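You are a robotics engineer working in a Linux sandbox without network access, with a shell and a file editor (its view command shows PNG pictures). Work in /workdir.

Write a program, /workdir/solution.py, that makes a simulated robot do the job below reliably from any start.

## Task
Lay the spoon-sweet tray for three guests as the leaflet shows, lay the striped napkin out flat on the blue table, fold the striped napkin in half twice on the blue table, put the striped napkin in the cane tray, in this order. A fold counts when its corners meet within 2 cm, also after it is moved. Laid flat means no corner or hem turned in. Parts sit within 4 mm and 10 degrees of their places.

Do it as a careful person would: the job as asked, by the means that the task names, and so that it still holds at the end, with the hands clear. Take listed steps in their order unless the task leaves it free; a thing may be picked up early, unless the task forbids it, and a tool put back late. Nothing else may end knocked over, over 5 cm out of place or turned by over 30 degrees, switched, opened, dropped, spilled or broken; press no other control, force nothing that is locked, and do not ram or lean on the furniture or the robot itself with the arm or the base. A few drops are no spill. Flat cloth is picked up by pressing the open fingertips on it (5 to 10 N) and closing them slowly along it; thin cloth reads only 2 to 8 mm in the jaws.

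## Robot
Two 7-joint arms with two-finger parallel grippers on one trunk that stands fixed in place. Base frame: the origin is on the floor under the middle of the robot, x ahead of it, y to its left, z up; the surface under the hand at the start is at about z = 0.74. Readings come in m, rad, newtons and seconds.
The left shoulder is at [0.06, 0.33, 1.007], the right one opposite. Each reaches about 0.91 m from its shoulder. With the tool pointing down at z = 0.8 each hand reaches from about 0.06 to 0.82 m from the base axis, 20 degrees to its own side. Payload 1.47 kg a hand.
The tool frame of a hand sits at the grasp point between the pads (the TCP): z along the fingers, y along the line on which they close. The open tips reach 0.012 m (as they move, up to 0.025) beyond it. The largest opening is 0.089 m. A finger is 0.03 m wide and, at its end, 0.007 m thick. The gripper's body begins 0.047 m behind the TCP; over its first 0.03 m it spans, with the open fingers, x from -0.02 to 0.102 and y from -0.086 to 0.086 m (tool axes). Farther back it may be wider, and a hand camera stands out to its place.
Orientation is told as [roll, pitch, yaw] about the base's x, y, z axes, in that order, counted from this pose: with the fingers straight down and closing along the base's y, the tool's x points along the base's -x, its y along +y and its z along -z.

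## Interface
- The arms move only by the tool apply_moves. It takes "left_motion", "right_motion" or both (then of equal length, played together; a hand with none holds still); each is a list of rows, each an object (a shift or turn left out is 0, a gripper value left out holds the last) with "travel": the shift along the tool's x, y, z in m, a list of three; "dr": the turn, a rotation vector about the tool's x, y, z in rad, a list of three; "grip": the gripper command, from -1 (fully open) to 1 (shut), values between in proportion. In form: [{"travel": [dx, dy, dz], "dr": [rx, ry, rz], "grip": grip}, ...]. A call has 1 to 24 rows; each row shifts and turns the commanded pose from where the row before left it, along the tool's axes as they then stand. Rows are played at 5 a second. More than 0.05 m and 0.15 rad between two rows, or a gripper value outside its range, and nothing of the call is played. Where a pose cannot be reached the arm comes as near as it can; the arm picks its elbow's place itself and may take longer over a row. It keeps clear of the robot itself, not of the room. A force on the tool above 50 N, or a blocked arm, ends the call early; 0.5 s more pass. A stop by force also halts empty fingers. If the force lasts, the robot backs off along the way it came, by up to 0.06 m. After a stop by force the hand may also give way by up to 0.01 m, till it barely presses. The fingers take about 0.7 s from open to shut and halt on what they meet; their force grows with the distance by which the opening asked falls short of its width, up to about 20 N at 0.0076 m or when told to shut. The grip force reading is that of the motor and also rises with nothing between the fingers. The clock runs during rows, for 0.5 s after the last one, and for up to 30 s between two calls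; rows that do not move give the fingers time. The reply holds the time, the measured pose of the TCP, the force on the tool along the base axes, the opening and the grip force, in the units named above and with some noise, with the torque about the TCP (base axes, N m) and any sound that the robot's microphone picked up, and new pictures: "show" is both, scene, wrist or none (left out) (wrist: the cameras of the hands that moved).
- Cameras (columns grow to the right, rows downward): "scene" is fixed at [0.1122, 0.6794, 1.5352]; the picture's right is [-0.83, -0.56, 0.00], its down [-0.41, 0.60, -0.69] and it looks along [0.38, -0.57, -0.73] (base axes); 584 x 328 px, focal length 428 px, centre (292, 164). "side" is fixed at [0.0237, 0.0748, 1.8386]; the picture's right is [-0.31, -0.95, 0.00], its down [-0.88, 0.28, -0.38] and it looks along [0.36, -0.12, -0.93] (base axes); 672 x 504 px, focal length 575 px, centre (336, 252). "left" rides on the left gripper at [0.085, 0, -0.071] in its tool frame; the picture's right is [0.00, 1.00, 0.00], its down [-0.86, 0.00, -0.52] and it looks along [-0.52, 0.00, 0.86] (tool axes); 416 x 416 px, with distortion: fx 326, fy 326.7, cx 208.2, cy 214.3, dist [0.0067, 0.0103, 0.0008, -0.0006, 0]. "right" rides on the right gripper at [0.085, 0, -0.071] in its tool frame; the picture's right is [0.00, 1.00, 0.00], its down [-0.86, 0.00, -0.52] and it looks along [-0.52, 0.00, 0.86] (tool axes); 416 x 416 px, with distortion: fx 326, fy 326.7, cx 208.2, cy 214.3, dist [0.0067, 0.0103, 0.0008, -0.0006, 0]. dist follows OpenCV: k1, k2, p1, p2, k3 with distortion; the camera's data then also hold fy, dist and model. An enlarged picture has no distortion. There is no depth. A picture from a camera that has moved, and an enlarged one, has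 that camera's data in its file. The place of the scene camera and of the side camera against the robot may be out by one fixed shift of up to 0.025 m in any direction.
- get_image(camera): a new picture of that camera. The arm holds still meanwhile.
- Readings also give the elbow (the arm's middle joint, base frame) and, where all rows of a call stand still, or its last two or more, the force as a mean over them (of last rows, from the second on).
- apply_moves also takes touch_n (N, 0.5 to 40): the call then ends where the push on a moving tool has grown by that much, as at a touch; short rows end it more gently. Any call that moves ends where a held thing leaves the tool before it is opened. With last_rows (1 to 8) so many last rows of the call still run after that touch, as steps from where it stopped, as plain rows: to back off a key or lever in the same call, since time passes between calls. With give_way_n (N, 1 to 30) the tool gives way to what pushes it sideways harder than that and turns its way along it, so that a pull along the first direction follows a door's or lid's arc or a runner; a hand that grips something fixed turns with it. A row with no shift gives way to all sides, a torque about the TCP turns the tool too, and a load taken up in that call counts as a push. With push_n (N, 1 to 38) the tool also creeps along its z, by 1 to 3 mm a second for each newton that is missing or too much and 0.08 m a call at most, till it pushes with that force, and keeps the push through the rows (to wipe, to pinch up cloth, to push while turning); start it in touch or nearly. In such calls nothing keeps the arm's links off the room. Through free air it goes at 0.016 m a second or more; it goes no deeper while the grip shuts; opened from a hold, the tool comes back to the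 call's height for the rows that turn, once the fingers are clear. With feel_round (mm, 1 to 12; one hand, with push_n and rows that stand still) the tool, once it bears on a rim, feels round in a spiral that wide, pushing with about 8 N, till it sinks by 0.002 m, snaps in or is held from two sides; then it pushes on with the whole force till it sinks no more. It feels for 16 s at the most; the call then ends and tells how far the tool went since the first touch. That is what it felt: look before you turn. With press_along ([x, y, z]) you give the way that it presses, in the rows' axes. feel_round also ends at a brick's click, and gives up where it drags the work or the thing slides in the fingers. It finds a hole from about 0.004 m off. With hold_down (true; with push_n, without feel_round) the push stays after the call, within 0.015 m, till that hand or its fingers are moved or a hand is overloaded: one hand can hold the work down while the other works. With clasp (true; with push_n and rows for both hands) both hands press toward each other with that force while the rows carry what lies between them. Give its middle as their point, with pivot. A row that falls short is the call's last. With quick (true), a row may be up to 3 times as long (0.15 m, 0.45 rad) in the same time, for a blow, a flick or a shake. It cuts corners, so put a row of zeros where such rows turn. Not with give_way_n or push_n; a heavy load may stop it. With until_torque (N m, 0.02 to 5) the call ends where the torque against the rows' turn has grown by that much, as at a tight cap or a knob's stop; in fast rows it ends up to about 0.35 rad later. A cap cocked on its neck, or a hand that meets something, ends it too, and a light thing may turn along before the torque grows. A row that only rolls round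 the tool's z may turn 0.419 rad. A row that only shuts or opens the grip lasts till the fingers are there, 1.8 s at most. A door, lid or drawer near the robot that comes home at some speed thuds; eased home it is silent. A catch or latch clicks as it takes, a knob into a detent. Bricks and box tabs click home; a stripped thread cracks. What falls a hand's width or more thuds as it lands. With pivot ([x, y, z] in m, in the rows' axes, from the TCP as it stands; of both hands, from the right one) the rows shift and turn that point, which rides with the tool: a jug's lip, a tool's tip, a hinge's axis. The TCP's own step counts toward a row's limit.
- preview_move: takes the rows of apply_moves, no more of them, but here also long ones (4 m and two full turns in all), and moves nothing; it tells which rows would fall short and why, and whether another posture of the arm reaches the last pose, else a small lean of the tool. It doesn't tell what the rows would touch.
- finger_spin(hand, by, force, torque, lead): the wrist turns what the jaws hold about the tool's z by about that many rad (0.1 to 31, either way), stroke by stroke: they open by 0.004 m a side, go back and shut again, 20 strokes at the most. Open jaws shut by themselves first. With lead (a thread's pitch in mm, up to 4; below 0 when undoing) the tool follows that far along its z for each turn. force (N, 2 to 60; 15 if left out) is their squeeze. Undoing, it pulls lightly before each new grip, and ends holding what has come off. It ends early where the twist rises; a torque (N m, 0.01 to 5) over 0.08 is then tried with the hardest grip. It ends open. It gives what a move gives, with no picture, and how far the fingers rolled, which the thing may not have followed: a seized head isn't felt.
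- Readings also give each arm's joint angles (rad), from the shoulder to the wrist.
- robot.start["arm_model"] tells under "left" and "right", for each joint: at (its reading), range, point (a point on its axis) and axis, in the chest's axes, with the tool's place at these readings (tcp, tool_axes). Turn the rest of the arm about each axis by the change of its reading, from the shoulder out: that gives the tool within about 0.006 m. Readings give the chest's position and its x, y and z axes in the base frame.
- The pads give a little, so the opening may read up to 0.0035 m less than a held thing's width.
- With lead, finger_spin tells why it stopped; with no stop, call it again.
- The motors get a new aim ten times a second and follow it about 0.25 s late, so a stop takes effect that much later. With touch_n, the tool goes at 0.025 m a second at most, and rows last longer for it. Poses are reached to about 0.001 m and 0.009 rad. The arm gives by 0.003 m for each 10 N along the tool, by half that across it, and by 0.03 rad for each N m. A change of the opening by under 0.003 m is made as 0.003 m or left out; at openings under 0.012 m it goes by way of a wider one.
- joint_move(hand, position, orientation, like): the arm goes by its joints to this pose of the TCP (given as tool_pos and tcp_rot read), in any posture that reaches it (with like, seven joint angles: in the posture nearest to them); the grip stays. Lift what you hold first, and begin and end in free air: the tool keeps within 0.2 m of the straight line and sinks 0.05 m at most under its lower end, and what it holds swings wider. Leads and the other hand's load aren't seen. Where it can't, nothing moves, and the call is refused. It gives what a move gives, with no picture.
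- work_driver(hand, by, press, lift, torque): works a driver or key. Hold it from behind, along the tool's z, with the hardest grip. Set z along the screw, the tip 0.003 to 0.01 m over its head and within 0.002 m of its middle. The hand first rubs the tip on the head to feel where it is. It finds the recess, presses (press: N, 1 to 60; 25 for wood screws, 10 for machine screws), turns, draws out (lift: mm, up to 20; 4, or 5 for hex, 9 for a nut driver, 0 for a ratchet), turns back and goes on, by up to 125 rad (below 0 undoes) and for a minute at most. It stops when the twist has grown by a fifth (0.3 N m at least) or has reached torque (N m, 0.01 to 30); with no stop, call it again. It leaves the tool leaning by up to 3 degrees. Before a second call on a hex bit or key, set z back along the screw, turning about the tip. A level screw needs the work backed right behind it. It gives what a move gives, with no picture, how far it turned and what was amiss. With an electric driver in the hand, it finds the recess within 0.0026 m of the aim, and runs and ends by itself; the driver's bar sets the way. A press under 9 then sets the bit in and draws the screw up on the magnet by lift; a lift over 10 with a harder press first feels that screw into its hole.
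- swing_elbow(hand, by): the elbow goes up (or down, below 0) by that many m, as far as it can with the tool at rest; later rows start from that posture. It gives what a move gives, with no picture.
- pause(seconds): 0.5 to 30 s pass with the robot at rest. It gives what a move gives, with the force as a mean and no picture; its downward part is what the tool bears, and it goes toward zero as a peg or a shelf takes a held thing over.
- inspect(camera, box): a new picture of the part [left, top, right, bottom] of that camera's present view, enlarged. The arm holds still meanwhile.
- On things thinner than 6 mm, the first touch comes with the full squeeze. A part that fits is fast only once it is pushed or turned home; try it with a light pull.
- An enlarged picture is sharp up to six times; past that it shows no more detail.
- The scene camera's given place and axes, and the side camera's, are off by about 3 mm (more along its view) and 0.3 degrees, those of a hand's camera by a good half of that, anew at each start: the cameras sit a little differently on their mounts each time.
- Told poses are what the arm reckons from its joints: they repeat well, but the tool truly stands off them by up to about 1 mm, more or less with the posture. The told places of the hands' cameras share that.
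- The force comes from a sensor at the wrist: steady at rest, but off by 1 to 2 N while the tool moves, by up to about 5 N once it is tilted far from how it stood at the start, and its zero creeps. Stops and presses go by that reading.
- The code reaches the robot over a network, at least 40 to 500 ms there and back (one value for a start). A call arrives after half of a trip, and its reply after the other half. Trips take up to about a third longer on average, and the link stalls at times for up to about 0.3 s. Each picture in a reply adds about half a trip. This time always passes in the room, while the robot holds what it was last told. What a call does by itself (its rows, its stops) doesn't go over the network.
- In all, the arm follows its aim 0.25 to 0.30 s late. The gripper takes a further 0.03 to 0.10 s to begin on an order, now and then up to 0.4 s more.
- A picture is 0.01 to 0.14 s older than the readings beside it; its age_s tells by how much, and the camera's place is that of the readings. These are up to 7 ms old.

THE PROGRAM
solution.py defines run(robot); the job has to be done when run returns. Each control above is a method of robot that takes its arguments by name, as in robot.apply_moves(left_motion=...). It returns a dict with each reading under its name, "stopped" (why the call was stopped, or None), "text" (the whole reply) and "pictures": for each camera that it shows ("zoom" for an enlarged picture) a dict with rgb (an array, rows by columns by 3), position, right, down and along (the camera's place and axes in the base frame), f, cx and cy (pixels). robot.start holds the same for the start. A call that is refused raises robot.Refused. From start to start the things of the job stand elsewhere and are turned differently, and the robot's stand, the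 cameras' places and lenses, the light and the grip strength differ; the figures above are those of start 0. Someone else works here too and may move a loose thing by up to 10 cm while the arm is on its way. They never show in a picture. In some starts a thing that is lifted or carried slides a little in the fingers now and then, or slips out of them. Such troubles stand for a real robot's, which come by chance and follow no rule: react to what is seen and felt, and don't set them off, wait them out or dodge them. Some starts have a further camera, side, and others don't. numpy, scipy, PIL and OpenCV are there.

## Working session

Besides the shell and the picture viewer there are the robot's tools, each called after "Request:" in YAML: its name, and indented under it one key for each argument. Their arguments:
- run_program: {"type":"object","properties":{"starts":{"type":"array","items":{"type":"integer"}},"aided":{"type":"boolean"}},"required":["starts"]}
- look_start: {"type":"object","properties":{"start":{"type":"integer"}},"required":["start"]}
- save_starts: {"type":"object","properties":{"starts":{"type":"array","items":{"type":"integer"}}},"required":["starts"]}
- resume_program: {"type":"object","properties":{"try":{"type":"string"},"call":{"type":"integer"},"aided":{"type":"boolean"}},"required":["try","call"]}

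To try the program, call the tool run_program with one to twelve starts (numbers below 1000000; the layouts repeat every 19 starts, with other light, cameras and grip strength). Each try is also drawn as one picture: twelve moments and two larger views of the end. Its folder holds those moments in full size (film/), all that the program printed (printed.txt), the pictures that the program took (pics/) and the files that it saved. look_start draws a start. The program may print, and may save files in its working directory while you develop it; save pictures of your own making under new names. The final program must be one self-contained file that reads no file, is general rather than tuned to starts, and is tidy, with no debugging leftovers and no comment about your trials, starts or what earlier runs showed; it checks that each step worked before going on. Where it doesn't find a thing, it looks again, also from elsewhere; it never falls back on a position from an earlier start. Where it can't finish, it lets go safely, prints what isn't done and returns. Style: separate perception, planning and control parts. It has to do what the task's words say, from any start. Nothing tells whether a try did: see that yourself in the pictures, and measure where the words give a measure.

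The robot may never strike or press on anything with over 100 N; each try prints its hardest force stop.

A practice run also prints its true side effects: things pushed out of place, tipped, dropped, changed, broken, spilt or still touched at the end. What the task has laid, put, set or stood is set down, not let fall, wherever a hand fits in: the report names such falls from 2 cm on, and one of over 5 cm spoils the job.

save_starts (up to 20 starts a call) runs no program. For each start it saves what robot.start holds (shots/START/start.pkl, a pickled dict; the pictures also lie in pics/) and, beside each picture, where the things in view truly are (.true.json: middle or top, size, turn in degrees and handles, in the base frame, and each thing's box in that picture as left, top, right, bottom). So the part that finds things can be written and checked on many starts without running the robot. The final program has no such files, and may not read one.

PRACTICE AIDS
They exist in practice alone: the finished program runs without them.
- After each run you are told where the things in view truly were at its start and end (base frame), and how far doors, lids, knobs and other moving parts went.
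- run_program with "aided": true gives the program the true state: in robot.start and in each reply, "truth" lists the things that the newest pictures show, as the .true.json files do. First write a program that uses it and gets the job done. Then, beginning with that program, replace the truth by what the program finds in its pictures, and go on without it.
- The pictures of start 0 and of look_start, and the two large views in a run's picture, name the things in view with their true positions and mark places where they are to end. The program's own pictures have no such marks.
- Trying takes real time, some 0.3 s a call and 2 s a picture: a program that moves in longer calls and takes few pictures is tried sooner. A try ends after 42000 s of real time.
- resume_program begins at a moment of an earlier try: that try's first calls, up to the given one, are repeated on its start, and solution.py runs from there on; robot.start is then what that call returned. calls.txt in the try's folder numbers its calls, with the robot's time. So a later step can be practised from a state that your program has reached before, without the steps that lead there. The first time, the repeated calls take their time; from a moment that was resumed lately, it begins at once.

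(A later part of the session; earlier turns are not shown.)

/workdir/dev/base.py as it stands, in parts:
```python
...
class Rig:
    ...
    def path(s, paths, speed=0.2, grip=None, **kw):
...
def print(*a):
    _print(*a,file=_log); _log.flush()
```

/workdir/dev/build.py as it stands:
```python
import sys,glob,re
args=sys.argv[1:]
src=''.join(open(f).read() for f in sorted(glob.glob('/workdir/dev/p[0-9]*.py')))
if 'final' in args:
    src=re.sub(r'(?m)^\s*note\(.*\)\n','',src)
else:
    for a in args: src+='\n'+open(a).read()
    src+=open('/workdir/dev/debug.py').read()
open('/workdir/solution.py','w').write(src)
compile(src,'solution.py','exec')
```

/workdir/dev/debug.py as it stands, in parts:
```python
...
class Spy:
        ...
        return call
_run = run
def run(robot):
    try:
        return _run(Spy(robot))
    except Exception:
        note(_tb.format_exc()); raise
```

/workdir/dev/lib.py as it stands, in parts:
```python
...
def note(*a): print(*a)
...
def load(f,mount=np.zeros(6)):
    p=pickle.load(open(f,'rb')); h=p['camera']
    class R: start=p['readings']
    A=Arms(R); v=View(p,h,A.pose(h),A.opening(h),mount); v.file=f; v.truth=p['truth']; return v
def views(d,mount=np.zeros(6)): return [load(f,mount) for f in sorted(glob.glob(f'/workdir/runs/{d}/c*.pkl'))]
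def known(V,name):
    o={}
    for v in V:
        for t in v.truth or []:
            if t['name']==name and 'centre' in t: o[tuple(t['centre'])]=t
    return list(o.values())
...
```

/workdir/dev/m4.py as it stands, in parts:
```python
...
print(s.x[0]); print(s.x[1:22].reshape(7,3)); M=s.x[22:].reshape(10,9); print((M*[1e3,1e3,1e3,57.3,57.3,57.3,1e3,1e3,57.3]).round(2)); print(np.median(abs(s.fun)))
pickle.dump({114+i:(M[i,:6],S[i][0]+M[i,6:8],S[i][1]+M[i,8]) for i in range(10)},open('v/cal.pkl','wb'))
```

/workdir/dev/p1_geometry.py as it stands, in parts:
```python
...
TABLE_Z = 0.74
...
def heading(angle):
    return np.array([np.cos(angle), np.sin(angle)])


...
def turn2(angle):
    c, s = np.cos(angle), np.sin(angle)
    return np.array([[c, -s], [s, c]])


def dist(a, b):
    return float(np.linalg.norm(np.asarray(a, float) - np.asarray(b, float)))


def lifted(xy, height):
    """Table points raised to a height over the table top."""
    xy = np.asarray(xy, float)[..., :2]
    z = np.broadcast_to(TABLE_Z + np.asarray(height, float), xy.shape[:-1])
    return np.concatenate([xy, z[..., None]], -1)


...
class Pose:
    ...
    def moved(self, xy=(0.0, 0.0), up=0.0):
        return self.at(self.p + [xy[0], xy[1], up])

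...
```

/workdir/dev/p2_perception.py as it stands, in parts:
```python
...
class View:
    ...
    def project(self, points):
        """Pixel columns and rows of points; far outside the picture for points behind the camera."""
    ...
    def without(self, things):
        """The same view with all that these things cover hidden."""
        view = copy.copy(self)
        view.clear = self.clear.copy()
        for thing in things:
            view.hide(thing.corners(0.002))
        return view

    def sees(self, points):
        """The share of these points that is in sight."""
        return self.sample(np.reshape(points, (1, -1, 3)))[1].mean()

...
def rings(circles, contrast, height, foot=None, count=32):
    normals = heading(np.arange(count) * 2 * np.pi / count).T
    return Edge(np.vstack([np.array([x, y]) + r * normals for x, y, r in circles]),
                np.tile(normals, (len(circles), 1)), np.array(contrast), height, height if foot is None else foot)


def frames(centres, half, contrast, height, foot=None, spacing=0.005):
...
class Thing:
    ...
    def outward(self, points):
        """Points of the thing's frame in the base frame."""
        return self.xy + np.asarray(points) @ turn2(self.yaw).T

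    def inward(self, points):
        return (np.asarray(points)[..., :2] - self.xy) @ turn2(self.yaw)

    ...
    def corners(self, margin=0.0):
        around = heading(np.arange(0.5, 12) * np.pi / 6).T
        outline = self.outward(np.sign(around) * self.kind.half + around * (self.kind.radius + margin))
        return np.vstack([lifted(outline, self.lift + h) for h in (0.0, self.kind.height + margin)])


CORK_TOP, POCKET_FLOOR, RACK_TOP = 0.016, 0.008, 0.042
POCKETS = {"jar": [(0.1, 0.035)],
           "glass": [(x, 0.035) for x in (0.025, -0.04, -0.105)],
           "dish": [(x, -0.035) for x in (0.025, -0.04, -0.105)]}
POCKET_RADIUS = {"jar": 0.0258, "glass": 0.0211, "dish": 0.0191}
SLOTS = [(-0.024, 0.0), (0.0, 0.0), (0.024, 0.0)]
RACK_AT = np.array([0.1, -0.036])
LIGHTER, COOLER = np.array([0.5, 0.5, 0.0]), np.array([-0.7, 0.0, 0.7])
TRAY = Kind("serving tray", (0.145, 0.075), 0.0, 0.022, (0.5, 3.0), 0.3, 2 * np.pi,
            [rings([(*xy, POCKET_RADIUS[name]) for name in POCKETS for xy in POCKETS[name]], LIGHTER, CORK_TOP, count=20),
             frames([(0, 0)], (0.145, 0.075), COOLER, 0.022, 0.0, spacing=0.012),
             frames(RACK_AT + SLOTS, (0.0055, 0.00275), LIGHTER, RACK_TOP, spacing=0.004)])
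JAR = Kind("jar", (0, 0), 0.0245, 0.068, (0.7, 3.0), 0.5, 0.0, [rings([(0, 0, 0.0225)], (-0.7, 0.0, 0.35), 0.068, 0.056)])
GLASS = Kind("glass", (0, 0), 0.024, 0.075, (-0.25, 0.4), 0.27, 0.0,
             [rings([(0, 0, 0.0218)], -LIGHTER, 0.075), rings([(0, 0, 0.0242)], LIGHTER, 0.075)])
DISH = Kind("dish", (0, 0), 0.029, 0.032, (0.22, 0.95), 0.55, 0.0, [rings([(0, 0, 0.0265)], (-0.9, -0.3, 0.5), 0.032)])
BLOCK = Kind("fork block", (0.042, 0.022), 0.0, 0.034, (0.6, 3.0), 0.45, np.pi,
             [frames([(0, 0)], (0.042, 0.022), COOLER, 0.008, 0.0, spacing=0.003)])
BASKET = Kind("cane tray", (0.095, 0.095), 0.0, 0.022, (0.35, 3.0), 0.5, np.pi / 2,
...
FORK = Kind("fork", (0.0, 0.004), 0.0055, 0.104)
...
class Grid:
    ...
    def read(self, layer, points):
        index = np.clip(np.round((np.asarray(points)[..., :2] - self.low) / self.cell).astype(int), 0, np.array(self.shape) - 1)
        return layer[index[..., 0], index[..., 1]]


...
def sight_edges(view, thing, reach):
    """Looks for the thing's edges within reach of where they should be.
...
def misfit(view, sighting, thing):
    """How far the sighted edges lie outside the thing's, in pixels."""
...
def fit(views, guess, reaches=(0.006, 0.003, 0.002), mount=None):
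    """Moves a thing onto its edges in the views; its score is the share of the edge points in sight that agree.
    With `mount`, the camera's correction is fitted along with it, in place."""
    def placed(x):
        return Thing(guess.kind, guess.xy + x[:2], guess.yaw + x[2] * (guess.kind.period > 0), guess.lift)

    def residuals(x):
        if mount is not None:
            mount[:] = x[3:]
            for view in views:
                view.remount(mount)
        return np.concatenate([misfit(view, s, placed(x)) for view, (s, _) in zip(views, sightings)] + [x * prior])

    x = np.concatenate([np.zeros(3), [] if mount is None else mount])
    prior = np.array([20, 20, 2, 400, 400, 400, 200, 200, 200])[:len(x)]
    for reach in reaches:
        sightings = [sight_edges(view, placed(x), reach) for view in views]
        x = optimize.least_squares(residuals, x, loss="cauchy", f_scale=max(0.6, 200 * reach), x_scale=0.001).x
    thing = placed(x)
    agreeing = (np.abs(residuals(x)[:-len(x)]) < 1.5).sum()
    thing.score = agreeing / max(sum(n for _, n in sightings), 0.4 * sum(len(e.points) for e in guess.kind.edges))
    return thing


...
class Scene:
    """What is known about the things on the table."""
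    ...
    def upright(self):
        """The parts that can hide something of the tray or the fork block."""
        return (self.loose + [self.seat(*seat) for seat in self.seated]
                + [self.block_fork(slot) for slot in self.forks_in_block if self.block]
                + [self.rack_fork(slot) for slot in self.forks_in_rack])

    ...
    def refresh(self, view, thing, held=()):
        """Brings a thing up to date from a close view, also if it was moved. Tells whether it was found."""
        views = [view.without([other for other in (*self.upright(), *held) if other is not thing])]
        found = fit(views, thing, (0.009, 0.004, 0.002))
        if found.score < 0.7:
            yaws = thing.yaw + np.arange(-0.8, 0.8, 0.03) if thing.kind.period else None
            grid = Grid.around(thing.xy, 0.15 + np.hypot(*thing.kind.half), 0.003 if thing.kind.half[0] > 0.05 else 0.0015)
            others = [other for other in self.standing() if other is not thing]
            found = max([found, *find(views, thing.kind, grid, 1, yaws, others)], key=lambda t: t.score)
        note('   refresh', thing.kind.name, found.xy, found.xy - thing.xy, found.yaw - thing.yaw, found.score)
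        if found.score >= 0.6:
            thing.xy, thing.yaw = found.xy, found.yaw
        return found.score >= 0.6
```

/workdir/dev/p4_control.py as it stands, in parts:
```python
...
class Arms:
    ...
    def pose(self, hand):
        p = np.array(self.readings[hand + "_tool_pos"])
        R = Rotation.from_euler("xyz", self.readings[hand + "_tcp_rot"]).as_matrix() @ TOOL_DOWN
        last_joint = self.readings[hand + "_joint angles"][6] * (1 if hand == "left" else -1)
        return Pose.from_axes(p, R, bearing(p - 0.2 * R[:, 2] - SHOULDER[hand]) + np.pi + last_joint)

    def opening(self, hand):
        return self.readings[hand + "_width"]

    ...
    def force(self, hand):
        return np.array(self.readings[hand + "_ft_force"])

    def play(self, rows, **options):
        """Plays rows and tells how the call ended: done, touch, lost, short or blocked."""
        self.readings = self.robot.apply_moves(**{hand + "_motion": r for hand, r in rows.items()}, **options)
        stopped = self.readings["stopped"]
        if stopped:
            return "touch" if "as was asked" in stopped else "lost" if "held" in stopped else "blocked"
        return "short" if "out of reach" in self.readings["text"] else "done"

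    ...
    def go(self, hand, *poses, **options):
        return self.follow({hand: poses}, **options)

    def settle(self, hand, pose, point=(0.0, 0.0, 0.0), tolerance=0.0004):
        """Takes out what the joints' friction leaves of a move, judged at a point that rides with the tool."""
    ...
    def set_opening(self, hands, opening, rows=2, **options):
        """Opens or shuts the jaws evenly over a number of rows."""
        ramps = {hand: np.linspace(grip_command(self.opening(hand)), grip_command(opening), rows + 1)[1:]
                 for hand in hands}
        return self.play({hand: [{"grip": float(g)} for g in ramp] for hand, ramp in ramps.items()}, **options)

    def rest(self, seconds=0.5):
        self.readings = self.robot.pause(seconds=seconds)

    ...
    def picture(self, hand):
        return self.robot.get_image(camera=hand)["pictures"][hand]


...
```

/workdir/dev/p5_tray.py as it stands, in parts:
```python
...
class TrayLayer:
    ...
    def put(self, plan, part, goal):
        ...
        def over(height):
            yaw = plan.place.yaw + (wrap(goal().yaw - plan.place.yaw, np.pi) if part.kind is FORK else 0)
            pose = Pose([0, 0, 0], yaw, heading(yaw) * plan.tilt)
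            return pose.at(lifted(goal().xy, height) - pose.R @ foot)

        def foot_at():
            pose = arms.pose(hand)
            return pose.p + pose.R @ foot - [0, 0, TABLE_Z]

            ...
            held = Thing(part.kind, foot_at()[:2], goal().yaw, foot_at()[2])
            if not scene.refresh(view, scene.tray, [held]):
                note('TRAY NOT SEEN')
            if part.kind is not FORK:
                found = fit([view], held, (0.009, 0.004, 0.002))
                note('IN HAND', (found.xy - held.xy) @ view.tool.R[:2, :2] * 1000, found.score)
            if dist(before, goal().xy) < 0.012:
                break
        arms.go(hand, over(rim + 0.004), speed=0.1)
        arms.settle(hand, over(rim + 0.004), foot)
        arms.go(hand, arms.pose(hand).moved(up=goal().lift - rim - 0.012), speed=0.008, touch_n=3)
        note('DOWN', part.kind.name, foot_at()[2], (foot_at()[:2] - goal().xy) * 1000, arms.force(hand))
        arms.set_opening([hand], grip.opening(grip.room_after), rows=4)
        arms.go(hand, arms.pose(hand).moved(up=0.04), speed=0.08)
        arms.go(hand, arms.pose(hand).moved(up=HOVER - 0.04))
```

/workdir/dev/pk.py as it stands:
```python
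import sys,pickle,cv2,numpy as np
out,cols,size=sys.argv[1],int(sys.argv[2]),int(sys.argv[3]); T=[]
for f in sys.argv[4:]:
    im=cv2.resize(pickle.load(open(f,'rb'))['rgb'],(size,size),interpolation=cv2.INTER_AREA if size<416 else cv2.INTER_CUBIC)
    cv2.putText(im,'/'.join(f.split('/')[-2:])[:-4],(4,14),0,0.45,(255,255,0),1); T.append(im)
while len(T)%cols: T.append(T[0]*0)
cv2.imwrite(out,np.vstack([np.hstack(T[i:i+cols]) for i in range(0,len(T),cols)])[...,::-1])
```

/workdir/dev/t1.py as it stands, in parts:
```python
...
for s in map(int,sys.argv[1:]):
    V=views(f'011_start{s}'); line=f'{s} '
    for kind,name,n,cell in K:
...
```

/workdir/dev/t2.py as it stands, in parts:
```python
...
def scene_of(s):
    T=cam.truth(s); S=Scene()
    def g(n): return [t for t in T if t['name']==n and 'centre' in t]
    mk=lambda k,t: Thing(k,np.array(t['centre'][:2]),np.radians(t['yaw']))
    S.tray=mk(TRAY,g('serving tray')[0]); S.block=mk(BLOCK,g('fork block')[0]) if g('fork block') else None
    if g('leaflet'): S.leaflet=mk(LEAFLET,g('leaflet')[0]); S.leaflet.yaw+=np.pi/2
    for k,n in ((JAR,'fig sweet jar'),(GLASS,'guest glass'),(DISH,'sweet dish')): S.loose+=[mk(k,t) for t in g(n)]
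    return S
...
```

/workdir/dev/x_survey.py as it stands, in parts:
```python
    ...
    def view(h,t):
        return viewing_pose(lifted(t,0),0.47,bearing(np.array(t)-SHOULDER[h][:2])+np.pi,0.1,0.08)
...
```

```bash
cd /workdir; grep -E "^(mount|SET|DOWN|IN HAND|TRAY|SEATED)" runs/012_start115/log.txt | cut -c1-150; echo;  grep -E "^(mount|SET|DOWN|IN HAND|TRAY|SEATED)" runs/012_start122/log.txt| cut -c1-150; grep -E "refresh|mount|survey \[" runs/012_start114/log.txt | head -12 | cut -c1-200; tail -1 runs/012_start122/log.txt; grep -n "stand_fork" runs/012_start122/log.txt | head -24 | cut -c1-170
```

```text
mount left [-0.6567  0.6561  0.8259 -6.6088 -0.9253 -0.0244] 0.9531
SETBACK it is not where it was
SETBACK it is not where it was
TRAY NOT SEEN
IN HAND [-1.988   2.7491] 0.4667
DOWN jar 0.0077 [ 0.3197 -0.6501] [ 0.1 -0.5  0.4]
SEATED jar [-1.627  -0.6084] 0.7188
IN HAND [0.0921 0.2799] 0.4706
DOWN glass 0.0079 [ 0.331  -0.3565] [ 0.1 -0.3  0.2]
SEATED glass [ 0.8034 -0.4077] 0.8125
SETBACK the jaws missed it
TRAY NOT SEEN
IN HAND [1.6957 0.8417] 0.2424
DOWN glass 0.0079 [-0.3561 -0.9927] [ 0.  -0.2  0.9]
SEATED glass [ 0.9287 -0.8447] 0.875
IN HAND [-5.512   1.7495] 0.2973
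DOWN glass 0.0081 [-0.0763  0.1718] [-0.4 -0.5 -0.2]
SEATED glass [-0.1801 -0.7193] 0.8594
TRAY NOT SEEN
IN HAND [-1.6812  1.4281] 1.0
DOWN dish 0.0078 [ 0.4261 -0.1651] [ 0.1 -0.2  0.3]
SEATED dish [-0.003  -1.9545] 0.9688
TRAY NOT SEEN
IN HAND [ 1.2181 -0.5456] 0.5238
DOWN dish 0.0081 [-0.1368 -0.1198] [ 0.1 -0.7  0.7]
SEATED dish [ 1.3455 -0.8377] 1.0
TRAY NOT SEEN
IN HAND [-0.099   1.0943] 0.4583
DOWN dish 0.0082 [ 0.3485 -0.4246] [ 0.8 -0.2  1.1]
SEATED dish [ 0.9269 -1.6345] 0.9375
TRAY NOT SEEN
DOWN fork 0.0157 [0.3843 0.3233] [ 0.2 -0.3  0.7]
TRAY NOT SEEN
DOWN fork 0.0159 [ 0.1556 -0.2496] [0.5 0.1 0.9]
TRAY NOT SEEN
DOWN fork 0.042 [0.2234 0.0021] [ 0.5 -0.1  0.5]

mount left [ 0.6685  0.1757 -0.1526 -1.033  -3.9019 -1.4097] 0.9268
SETBACK it is not where it was
SETBACK it is not where it was
IN HAND [-1.7877  1.7168] 0.4211
DOWN jar 0.0084 [ 0.7959 -0.2596] [ 0.   0.5 -0.1]
SEATED jar [ 0.6314 -1.6427] 0.5938
IN HAND [-0.8931  0.2251] 0.6667
DOWN glass 0.0151 [ 0.5343 -0.2738] [ 0.2  0.4 -0.2]
SEATED glass [-5.0528  3.9446] 0.375
IN HAND [ 0.4389 -0.0554] 0.7143
DOWN glass 0.0081 [0.0526 0.5285] [ 0.2  0.2 -0.4]
SEATED glass [0.8562 0.1318] 0.875
IN HAND [-0.4261  0.0448] 0.6667
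DOWN glass 0.0078 [0.1461 0.076 ] [0.2 0.2 0.1]
SEATED glass [ 0.724  -0.9663] 0.8906
TRAY NOT SEEN
IN HAND [-0.2374  0.7888] 0.7
DOWN dish 0.0079 [0.7369 0.2738] [ 0.6  0.2 -0.3]
SEATED dish [ 0.7509 -0.8125] 1.0
TRAY NOT SEEN
IN HAND [0.4135 0.4456] 0.9545
DOWN dish 0.0077 [ 0.9503 -0.1182] [0.9 0.1 0.1]
SEATED dish [ 0.8092 -1.2479] 0.9688
TRAY NOT SEEN
IN HAND [1.5228 0.8663] 0.8095
DOWN dish 0.0077 [-0.0904 -0.0827] [ 0.5  0.3 -0.1]
SEATED dish [ 0.1809 -0.995 ] 1.0
TRAY NOT SEEN
DOWN fork 0.0417 [ 0.2756 -0.0419] [ 0.5  0.4 -0.4]
TRAY NOT SEEN
DOWN fork 0.0157 [-0.0494  0.614 ] [ 0.7  0.  -0.1]
TRAY NOT SEEN
DOWN fork 0.0412 [-0.4318 -0.0707] [ 0.2  0.2 -0.6]
survey [('serving tray', array([0.534 , 0.1133]), np.float64(4.57), np.float64(0.91)), ('cane tray', array([ 0.4661, -0.4476]), np.float64(0.67), np.float64(0.9)), ('leaflet', array([ 0.8111, -0.016 ]
   refresh serving tray [0.5331 0.1175] [-0.0009  0.0042] 0.0119 1.0
   refresh serving tray [0.5329 0.1187] [-0.0002  0.0012] -0.0007 0.9215
   refresh serving tray [0.5339 0.1147] [ 0.001 -0.004] 0.0001 0.901
   refresh serving tray [0.5372 0.1153] [0.0033 0.0006] -0.0005 0.861
   refresh serving tray [0.5372 0.1159] [-0.      0.0006] -0.0 1.0
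mount left [-3.028  -1.4559  1.5396 -3.4994  1.8255  1.6921] 0.943
   refresh jar [0.3731 0.199 ] [0.0021 0.0052] 0.0 0.5625
survey [('serving tray', array([0.5342, 0.1157]), np.float64(4.57), np.float64(0.95)), ('cane tray', array([ 0.4662, -0.4478]), np.float64(0.67), np.float64(0.9)), ('leaflet', array([ 0.8114, -0.004 ]
   refresh jar [0.3733 0.1986] [0.0021 0.0021] 0.0 0.5938
survey [('serving tray', array([0.5346, 0.1159]), np.float64(4.58), np.float64(0.94)), ('cane tray', array([ 0.466 , -0.4479]), np.float64(0.67), np.float64(0.9)), ('leaflet', array([0.8119, 0.    ]),
   refresh jar [0.3731 0.1986] [0.0019 0.0014] 0.0 0.5938
  #284 pic left look<stand_fork<persist
296:  #226 t374/529 travel<pick<stand_fork L P(0.6697 0.0981 h0.1614 y2.13 l-0.00,0.00) F[0.5,0.2,-0.5] w0.0640 g0
297:  #227 t377/531 travel<pick<stand_fork L P(0.3802 0.2134 h0.1999 y1.30 l-0.00,-0.01) F[0.4,0.4,-0.4] w0.0308 g0
298:  #228 pic left look<pick<stand_fork
300:  #229 t378/533 pick<stand_fork<persist L P(0.3817 0.2124 h0.1431 y1.31 l0.00,0.00) F[0.5,0.2,-0.3] w0.0308 g0
301:  #230 t381/535 pick<stand_fork<persist L P(0.3817 0.2122 h0.1051 y1.31 l0.00,-0.00) F[0.4,0.4,-0.4] w0.0308 g0
302:  #231 t383/538 set_opening<pick<stand_fork L P(0.3817 0.2122 h0.1051 y1.31 l0.00,-0.00) F[0.5,0.4,-0.3] w0.0104 g28
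303:  #232 t385/541 put<stand_fork<persist L P(0.3814 0.2126 h0.1500 y1.31 l0.00,-0.00) F[0.5,0.3,-0.2] w0.0104 g28
304:  #233 t390/550 travel<put<stand_fork L P(0.6577 0.2681 h0.2297 y4.16 l0.00,0.01) F[0.5,0.3,-0.5] w0.0104 g28
305:  #234 t392/553 travel<put<stand_fork L P(0.6980 0.2768 h0.1798 y4.57 l0.00,0.00) F[0.4,-0.4,0.1] w0.0104 g28
306:  #235 pic left look<put<stand_fork
309:  #236 t394/557 put<stand_fork<persist L P(0.6962 0.2771 h0.1432 y4.57 l-0.00,-0.00) F[0.6,0.3,-0.3] w0.0104 g28
310:  #237 t395/559 settle<put<stand_fork L P(0.6974 0.2772 h0.1425 y4.57 l-0.00,-0.00) F[0.4,0.3,-0.5] w0.0104 g28
311:  #238 t397/562 put<stand_fork<persist L P(0.6976 0.2770 h0.1388 y4.57 l-0.00,-0.00) F[0.5,0.4,-0.4] w0.0104 g27 touch
313:  #239 t398/566 set_opening<put<stand_fork L P(0.6975 0.2770 h0.1384 y4.57 l-0.00,-0.00) F[0.4,0.5,-0.3] w0.0240 g0
314:  #240 t400/567 put<stand_fork<persist L P(0.6975 0.2769 h0.1790 y4.57 l-0.00,-0.00) F[0.6,0.3,-0.1] w0.0240 g0
315:  #241 t401/568 put<stand_fork<persist L P(0.6971 0.2770 h0.2340 y4.57 l-0.00,-0.00) F[0.6,0.3,-0.4] w0.0240 g0
316:  #242 pic left look<stand_fork<persist
318:  #243 t407/575 travel<pick<stand_fork L P(0.4136 0.2395 h0.2026 y1.58 l0.00,0.00) F[0.3,0.3,0.0] w0.0300 g0
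319:  #244 t408/577 travel<pick<stand_fork L P(0.3879 0.2359 h0.1997 y1.31 l0.00,-0.00) F[0.5,0.2,-0.4] w0.0300 g0
320:  #245 pic left look<pick<stand_fork
322:  #246 t410/579 pick<stand_fork<persist L P(0.3878 0.2353 h0.1424 y1.31 l-0.01,-0.00) F[0.4,0.5,-0.2] w0.0300 g0
323:  #247 t412/582 pick<stand_fork<persist L P(0.3872 0.2351 h0.1053 y1.31 l0.00,0.00) F[0.5,0.4,-0.4] w0.0300 g0
324:  #248 t413/583 settle<pick<stand_fork L P(0.3881 0.2355 h0.1053 y1.31 l0.00,0.00) F[0.4,0.3,-0.4] w0.0300 g0
325:  #249 t414/584 settle<pick<stand_fork L P(0.3881 0.2354 h0.1042 y1.31 l0.00,0.00) F[0.3,0.3,-0.3] w0.0300 g0
```

```bash
cd /workdir; cat >> dev/lib.py <<'E'
def overlay(v,things,scale=1.0,label=''):
    im=v.picture['rgb'].copy(); im[v.clear==0]=(im[v.clear==0]*0.6+(0,0,60)).astype(np.uint8); im=cv2.resize(im,None,fx=scale,fy=scale,interpolation=cv2.INTER_CUBIC if scale>=1 else cv2.INTER_AREA)
    for t in things:
        (pts,nrm,h,rays),n=sight_edges(v,t,0.002); r=misfit(v,(pts,nrm,h,rays),t)
        for e in t.kind.edges:
            P=t.outward(e.points); N=e.normals@turn2(t.yaw).T; H=t.lift+np.where(((v.eye[:2]-P)*N).sum(1)>0,e.foot,e.height)
            for u in v.project(lifted(P,H)): cv2.circle(im,tuple(((u+0.5)*scale).astype(int).tolist()),1,(255,0,0),-1)
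        for u,a in zip(v.project(lifted(t.outward(pts),h)),r): cv2.circle(im,tuple(((u+0.5)*scale).astype(int).tolist()),1,(0,255,0) if abs(a)<1.5 else (255,255,0),-1)
    cv2.putText(im,v.file.split('/')[-1][:-4]+' '+label,(4,14),0,0.45,(255,255,0),1)
    return im
E
python3 - <<'E'
s=open('/workdir/dev/debug.py').read()
s=s.replace("_run = run","""_refresh = Scene.refresh
def _spy_refresh(self, view, thing, held=()):
    masked = view.without([o for o in (*self.upright(), *held) if o is not thing]); before = (thing.xy, thing.yaw)
    r = _refresh(self, view, thing, held)
    n = _SPY[0].n; _pk.dump(dict(n=n, kind=thing.kind.name, before=before, after=(thing.xy, thing.yaw), lift=thing.lift, clear=np.packbits(masked.clear), eye=view.eye, axes=view.axes, ok=r), open('f%03d_%s.pk' % (n, thing.kind.name[-4:]), 'wb'))
    return r
Scene.refresh = _spy_refresh
_SPY = []
_run = run""").replace("return _run(Spy(robot))","_SPY.append(Spy(robot)); return _run(_SPY[0])")
open('/workdir/dev/debug.py','w').write(s)
E
python3 dev/pk.py v/a.png 5 312 $(python3 - <<'E'
import re
L=open('/workdir/runs/012_start122/log.txt').read()
n=[int(x) for x in re.findall(r'#(\d+) pic left look<(?:put|pick|seat_part|stand_fork)',L)]
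n=n[2:8]+n[14:17]+n[20:]
print(' '.join(f'runs/012_start122/c{k:03d}.pkl' for k in n[:20]))
E
)
```

```text
(no output)
```

View /workdir/v/a.png

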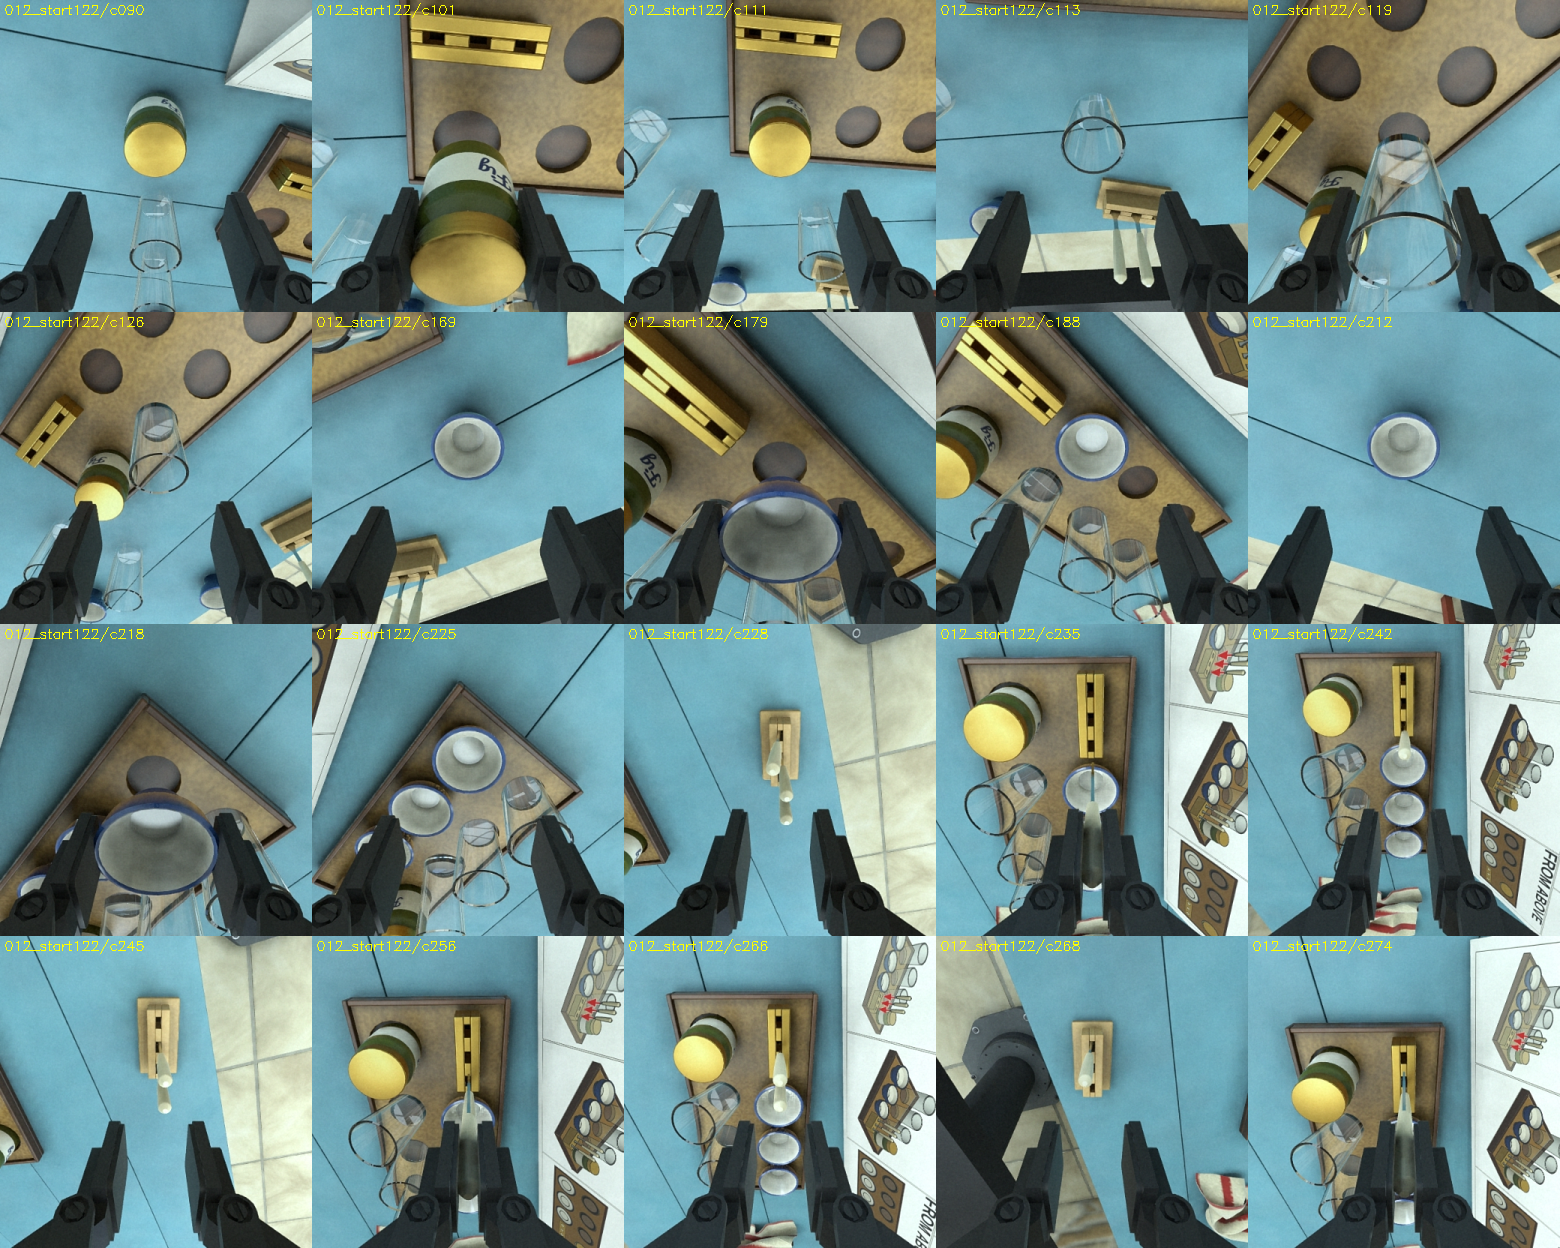

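```bash
cd /workdir; cat > dev/m6.py <<'E'
import sys,time; sys.path.insert(0,'dev')
from lib import *
from dataclasses import replace
cal=pickle.load(open('v/cal.pkl','rb'))
D={s:views(f'011_start{s}',cal[s][0]) for s in range(114,124)}
def analyse(name,edge,items):
    K=replace(TRAY,edges=[edge]); R=[];A=[];n=0
    for v,xy,yaw in items:
        t=Thing(K,xy,yaw); sg,m=sight_edges(v,t,0.003); n+=m
        if not len(sg[0]): continue
        pts,nrm,h,rays=sg; d=rays@v.axes.T; d=d*((TABLE_Z+h-v.eye[2])/d[:,2])[:,None]
        off=((t.inward(v.eye+d)-pts)*nrm).sum(1); slope=((d[:,:2]@turn2(yaw))*nrm).sum(1)/-d[:,2]
        R+=list(off); A+=list(slope)
    R=np.array(R)*1000;A=np.array(A); out=f'{name}: found {len(R)/n:.2f} '
    for lo,hi in ((-9,-0.6),(-0.6,-0.3),(-0.3,0),(0,0.3),(0.3,0.6),(0.6,9)):
        m=(A>lo)&(A<=hi)
        if m.sum()>5: out+=' [%.2f: %.2f±%.2f]'%(A[m].mean(),np.median(R[m]),1.48*np.median(abs(R[m]-np.median(R[m]))))
    print(out)
it=[(v,cal[s][1],cal[s][2]) for s in D for v in D[s][10:16]]
for i,e in enumerate(TRAY.edges): analyse(str(i),e,it)
analyse('inner',frames([(0,0)],(0.141,0.071),-LIGHTER,0.016,0.016,spacing=0.012),it)
for c in ((-0.3,-0.9,0.5),(0,-1,0),(0,-1,0.3)):
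  analyse('rack',frames([RACK_AT],(0.036,0.0105),c,0.042,0.042,spacing=0.004),it)
# round parts: free centre per view, truth as loose check
for kind,name in ((JAR,'fig sweet jar'),(DISH,'sweet dish'),(GLASS,'guest glass'),(BLOCK,'fork block')):
  variants=[kind]
  if kind is JAR: variants+=[replace(JAR,edges=[rings([(0,0,0.0225)],c,0.068)]) for c in ((-0.7,0,0.35),(-0.7,-0.3,0.2),(-0.8,-0.2,0))]
  for K in variants:
    E=[];S=[]
    for s in D:
        for t in known(D[s],name):
            for v in D[s][16:]:
                if dist(v.tool.xy,t['centre'][:2])<0.02:
                    f=fit([v],Thing(K,np.array(t['centre'][:2]),np.radians(t['yaw']))); E.append((f.xy-t['centre'][:2])@v.tool.R[:2,:2]); S.append(f.score)
    print(name,len(E),np.mean(E,0)*1000,np.std(E,0)*1000,np.mean(S),np.min(S))
E
python3 dev/m6.py
```

```text
0: found 1.00  [-0.69: -0.40±0.50] [-0.42: -0.33±0.38] [-0.14: -0.18±0.30] [0.15: -0.01±0.29] [0.43: -0.00±0.31] [0.73: 0.02±0.33]
1: found 1.00  [-0.08: -0.74±0.82] [0.15: -0.41±1.02] [0.45: -0.93±0.89] [0.82: -1.49±0.56]
2: found 1.00  [-0.80: -0.20±0.59] [-0.41: -0.38±0.81] [-0.15: -0.39±0.86] [0.15: -0.21±0.82] [0.40: -0.19±0.87] [0.81: -1.32±0.62]
inner: found 0.98  [-0.08: -1.31±1.37] [0.15: -1.31±1.11] [0.44: -0.73±1.05] [0.82: -0.28±0.69]
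rack: found 1.00  [-0.70: 0.58±1.17] [-0.41: 0.18±0.85] [-0.15: 0.41±0.76] [0.15: 0.18±0.60] [0.41: 0.41±0.51] [0.86: -1.13±1.04]
rack: found 0.95  [-0.70: 0.93±0.32] [-0.41: 0.18±0.55] [-0.15: 0.03±0.63] [0.15: -0.00±0.58] [0.41: 0.37±0.36] [0.75: 0.56±1.11]
rack: found 0.98  [-0.70: 0.74±0.55] [-0.41: 0.16±0.59] [-0.15: 0.17±0.77] [0.15: 0.02±0.60] [0.41: 0.37±0.53] [0.81: -0.93±1.68]
fig sweet jar 9 [ 0.038  -0.2173] [1.4658 0.9554] 0.5868055555555556 0.5625
fig sweet jar 9 [-0.0154 -0.1922] [1.3969 0.9337] 1.0 1.0
fig sweet jar 9 [-0.1776 -0.2395] [1.4104 0.8047] 0.8680555555555556 0.6875
fig sweet jar 9 [-0.2152 -0.2384] [1.4362 0.8041] 0.8020833333333334 0.625
sweet dish 17 [-0.0696 -0.1992] [1.4012 1.3337] 0.9926470588235294 0.9375
guest glass 17 [-0.5226  0.1331] [1.1591 1.1979] 0.7582720588235294 0.578125
fork block 20 [-0.5299 -0.0007] [1.191 1.184] 0.8836751059686104 0.8448275862068966
```

```bash
cd /workdir; cat > dev/m7.py <<'E'
exec(open('dev/m6.py').read().split("it=[")[0])
it=[(v,cal[s][1],cal[s][2]) for s in D for v in D[s][10:16]]
def solve(name,edge,items):
    K=replace(TRAY,edges=[edge]); R=[];A=[]
    for v,xy,yaw in items:
        t=Thing(K,xy,yaw); sg,m=sight_edges(v,t,0.003)
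        if not len(sg[0]): continue
        pts,nrm,h,rays=sg; d=rays@v.axes.T; d=d*((TABLE_Z+h-v.eye[2])/d[:,2])[:,None]
        off=((t.inward(v.eye+d)-pts)*nrm).sum(1); slope=((d[:,:2]@turn2(yaw))*nrm).sum(1)/-d[:,2]
        R+=list(off); A+=list(np.c_[nrm,abs(nrm[:,0]),abs(nrm[:,1]),slope])
    R=np.array(R)*1000;A=np.array(A); s=optimize.least_squares(lambda x:A@x-R,np.zeros(5),loss='cauchy',f_scale=0.4)
    print(name,'dx dy growx growy dh',s.x.round(2),'mad',round(1.48*np.median(abs(s.fun)),2),'inl',(abs(s.fun)<0.8).mean().round(2))
for i,e in enumerate(TRAY.edges): solve(str(i),e,it)
for c in ((-0.3,-0.9,0.5),(0,-1,0),(0,-1,0.3)): solve('rack',frames([RACK_AT],(0.036,0.0105),c,0.042,0.042,spacing=0.004),it)
for kind,name in ((DISH,'sweet dish'),(GLASS,'guest glass'),(BLOCK,'fork block')):
    it=[]
    for s in D:
        for t in known(D[s],name):
            for v in D[s][16:]:
                if dist(v.tool.xy,t['centre'][:2])<0.02:
                    f=fit([v],Thing(kind,np.array(t['centre'][:2]),np.radians(t['yaw']))); it.append((v,f.xy,f.yaw))
    for e in kind.edges: solve(name,e,it)
# height of rings from several survey views
for kind,name in ((JAR,'fig sweet jar'),(DISH,'sweet dish'),(GLASS,'guest glass')):
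    if kind is JAR: kind=replace(JAR,edges=[rings([(0,0,0.0225)],(-0.7,0,0.35),0.068)])
    E=[]
    for s in D:
        for t in known(D[s],name):
            O=[]
            for v in D[s][10:]:
                th=Thing(kind,np.array(t['centre'][:2]))
                if v.sees(th.corners())==1:
                    f=fit([v],th)
                    if f.score>0.7: d=lifted(f.xy,kind.height)-v.eye; O.append((f.xy,d[:2]/-d[2]))
            if len(O)>1:
                X=np.array([o[0] for o in O]); S=np.array([o[1] for o in O]); E+=list(zip((X-X.mean(0)).ravel(),(S-S.mean(0)).ravel()))
    E=np.array(E); print(name,len(E),'dh',1000*(E[:,0]@E[:,1])/(E[:,1]@E[:,1]))
E
python3 dev/m7.py
```

```text
0 dx dy growx growy dh [ 0.03  0.18 -0.08 -0.09  0.32] mad 0.34 inl 0.96
1 dx dy growx growy dh [ 0.08 -0.73 -0.51 -0.29 -1.14] mad 0.41 inl 0.91
2 dx dy growx growy dh [-0.9  -0.42 -0.43 -0.23  0.22] mad 0.42 inl 0.92
rack dx dy growx growy dh [-0.73 -0.45 -0.26  0.35 -0.45] mad 0.46 inl 0.87
rack dx dy growx growy dh [-0.8  -0.49 -0.36  0.18 -0.47] mad 0.36 inl 0.94
rack dx dy growx growy dh [-0.81 -0.48 -0.36  0.22 -0.33] mad 0.36 inl 0.94
sweet dish dx dy growx growy dh [-0.03 -0.01 -0.16 -0.18 -0.14] mad 0.15 inl 1.0
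guest glass dx dy growx growy dh [ 0.    0.01 -0.05 -0.05 -0.07] mad 0.19 inl 0.93
guest glass dx dy growx growy dh [ 0.    0.01 -0.41 -0.41 -0.51] mad 0.39 inl 0.93
fork block dx dy growx growy dh [-0.04  0.02 -0.07  0.25 -0.57] mad 0.17 inl 0.96
fig sweet jar 50 dh -0.8515938214603478
sweet dish 154 dh -0.7646470797237253
guest glass 82 dh 0.936399463857055
```

```bash
cd /workdir; python3 - <<'E'
s=open('/workdir/dev/p2_perception.py').read()
s=s.replace("[(0.1, 0.035)]","[(0.1, 0.0359)]").replace("[(x, 0.035) for","[(x, 0.0359) for").replace("[(x, -0.035) for","[(x, -0.0341) for").replace("np.array([0.1, -0.036])","np.array([0.0991, -0.0357])")
s=s.replace("frames([(0, 0)], (0.145, 0.075), COOLER, 0.022, 0.0, spacing=0.012),","frames([(0, 0)], (0.1446, 0.0747), COOLER, 0.0208, 0.0, spacing=0.008),\n             frames([RACK_AT], (0.0357, 0.0107), (0.0, -1.0, 0.15), RACK_TOP - 0.0004, spacing=0.004),")
s=s.replace("(0.0055, 0.00275), LIGHTER","(0.0051, 0.0025), LIGHTER")
s=s.replace("(-0.7, 0.0, 0.35), 0.068, 0.056)","(-0.7, 0.0, 0.35), 0.0675)").replace("(-0.9, -0.3, 0.5), 0.032)","(-0.9, -0.3, 0.5), 0.0313)").replace("0.0265)]","0.0263)]").replace("(0, 0, 0.0242)","(0, 0, 0.0239)").replace("COOLER, 0.008, 0.0, spacing=0.003","COOLER, 0.0074, 0.0, spacing=0.003")
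s=s.replace("0.4 * sum(len(e.points) for e in guess.kind.edges))","min(40, 0.4 * sum(len(e.points) for e in guess.kind.edges)))")
s=s.replace("found.score >= 0.6","found.score >= 0.5")
open('/workdir/dev/p2_perception.py','w').write(s)
s=open('/workdir/dev/p5_tray.py').read()
s=s.replace('''        arms.go(hand, over(rim + 0.004), speed=0.1)
        arms.settle(hand, over(rim + 0.004), foot)
''','''        arms.go(hand, over(rim + 0.004), speed=0.1)
        a = np.random.rand() * 6.28; OFF = heading(a) * (0.003 if part.kind is not FORK else 0)
        arms.settle(hand, over(rim + 0.004).moved(OFF), foot)
        arms.rest(); F0 = arms.force(hand); T0 = np.array(arms.readings[hand + '_ft_torque'])
''')
s=s.replace('''        arms.set_opening([hand], grip.opening(grip.room_after), rows=4)
''','''        if foot_at()[2] > goal().lift + 0.003 and part.kind is not FORK:
            arms.play({hand: [{}] * 5}, push_n=6); F = arms.force(hand) - F0; T = np.array(arms.readings[hand + '_ft_torque']) - T0
            T = T - np.cross([0, 0, -1], F) * (arms.pose(hand).height - rim)
            note('PRESS', OFF * 1000, F, T, np.array([-T[1], T[0]]) / F[2] * 1000, foot_at()[2])
            arms.play({hand: [{}] * 3}, push_n=8, feel_round=5)
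            note('FELT', foot_at()[2], (foot_at()[:2] - goal().xy) * 1000, arms.force(hand), [l for l in arms.readings['text'].split('\\n') if not l.startswith(('left', 'right', 'chest', 'time'))])
        arms.set_opening([hand], grip.opening(grip.room_after), rows=4)
''')
open('/workdir/dev/p5_tray.py','w').write(s)
E
python3 dev/build.py
```

```text
(no output)
```

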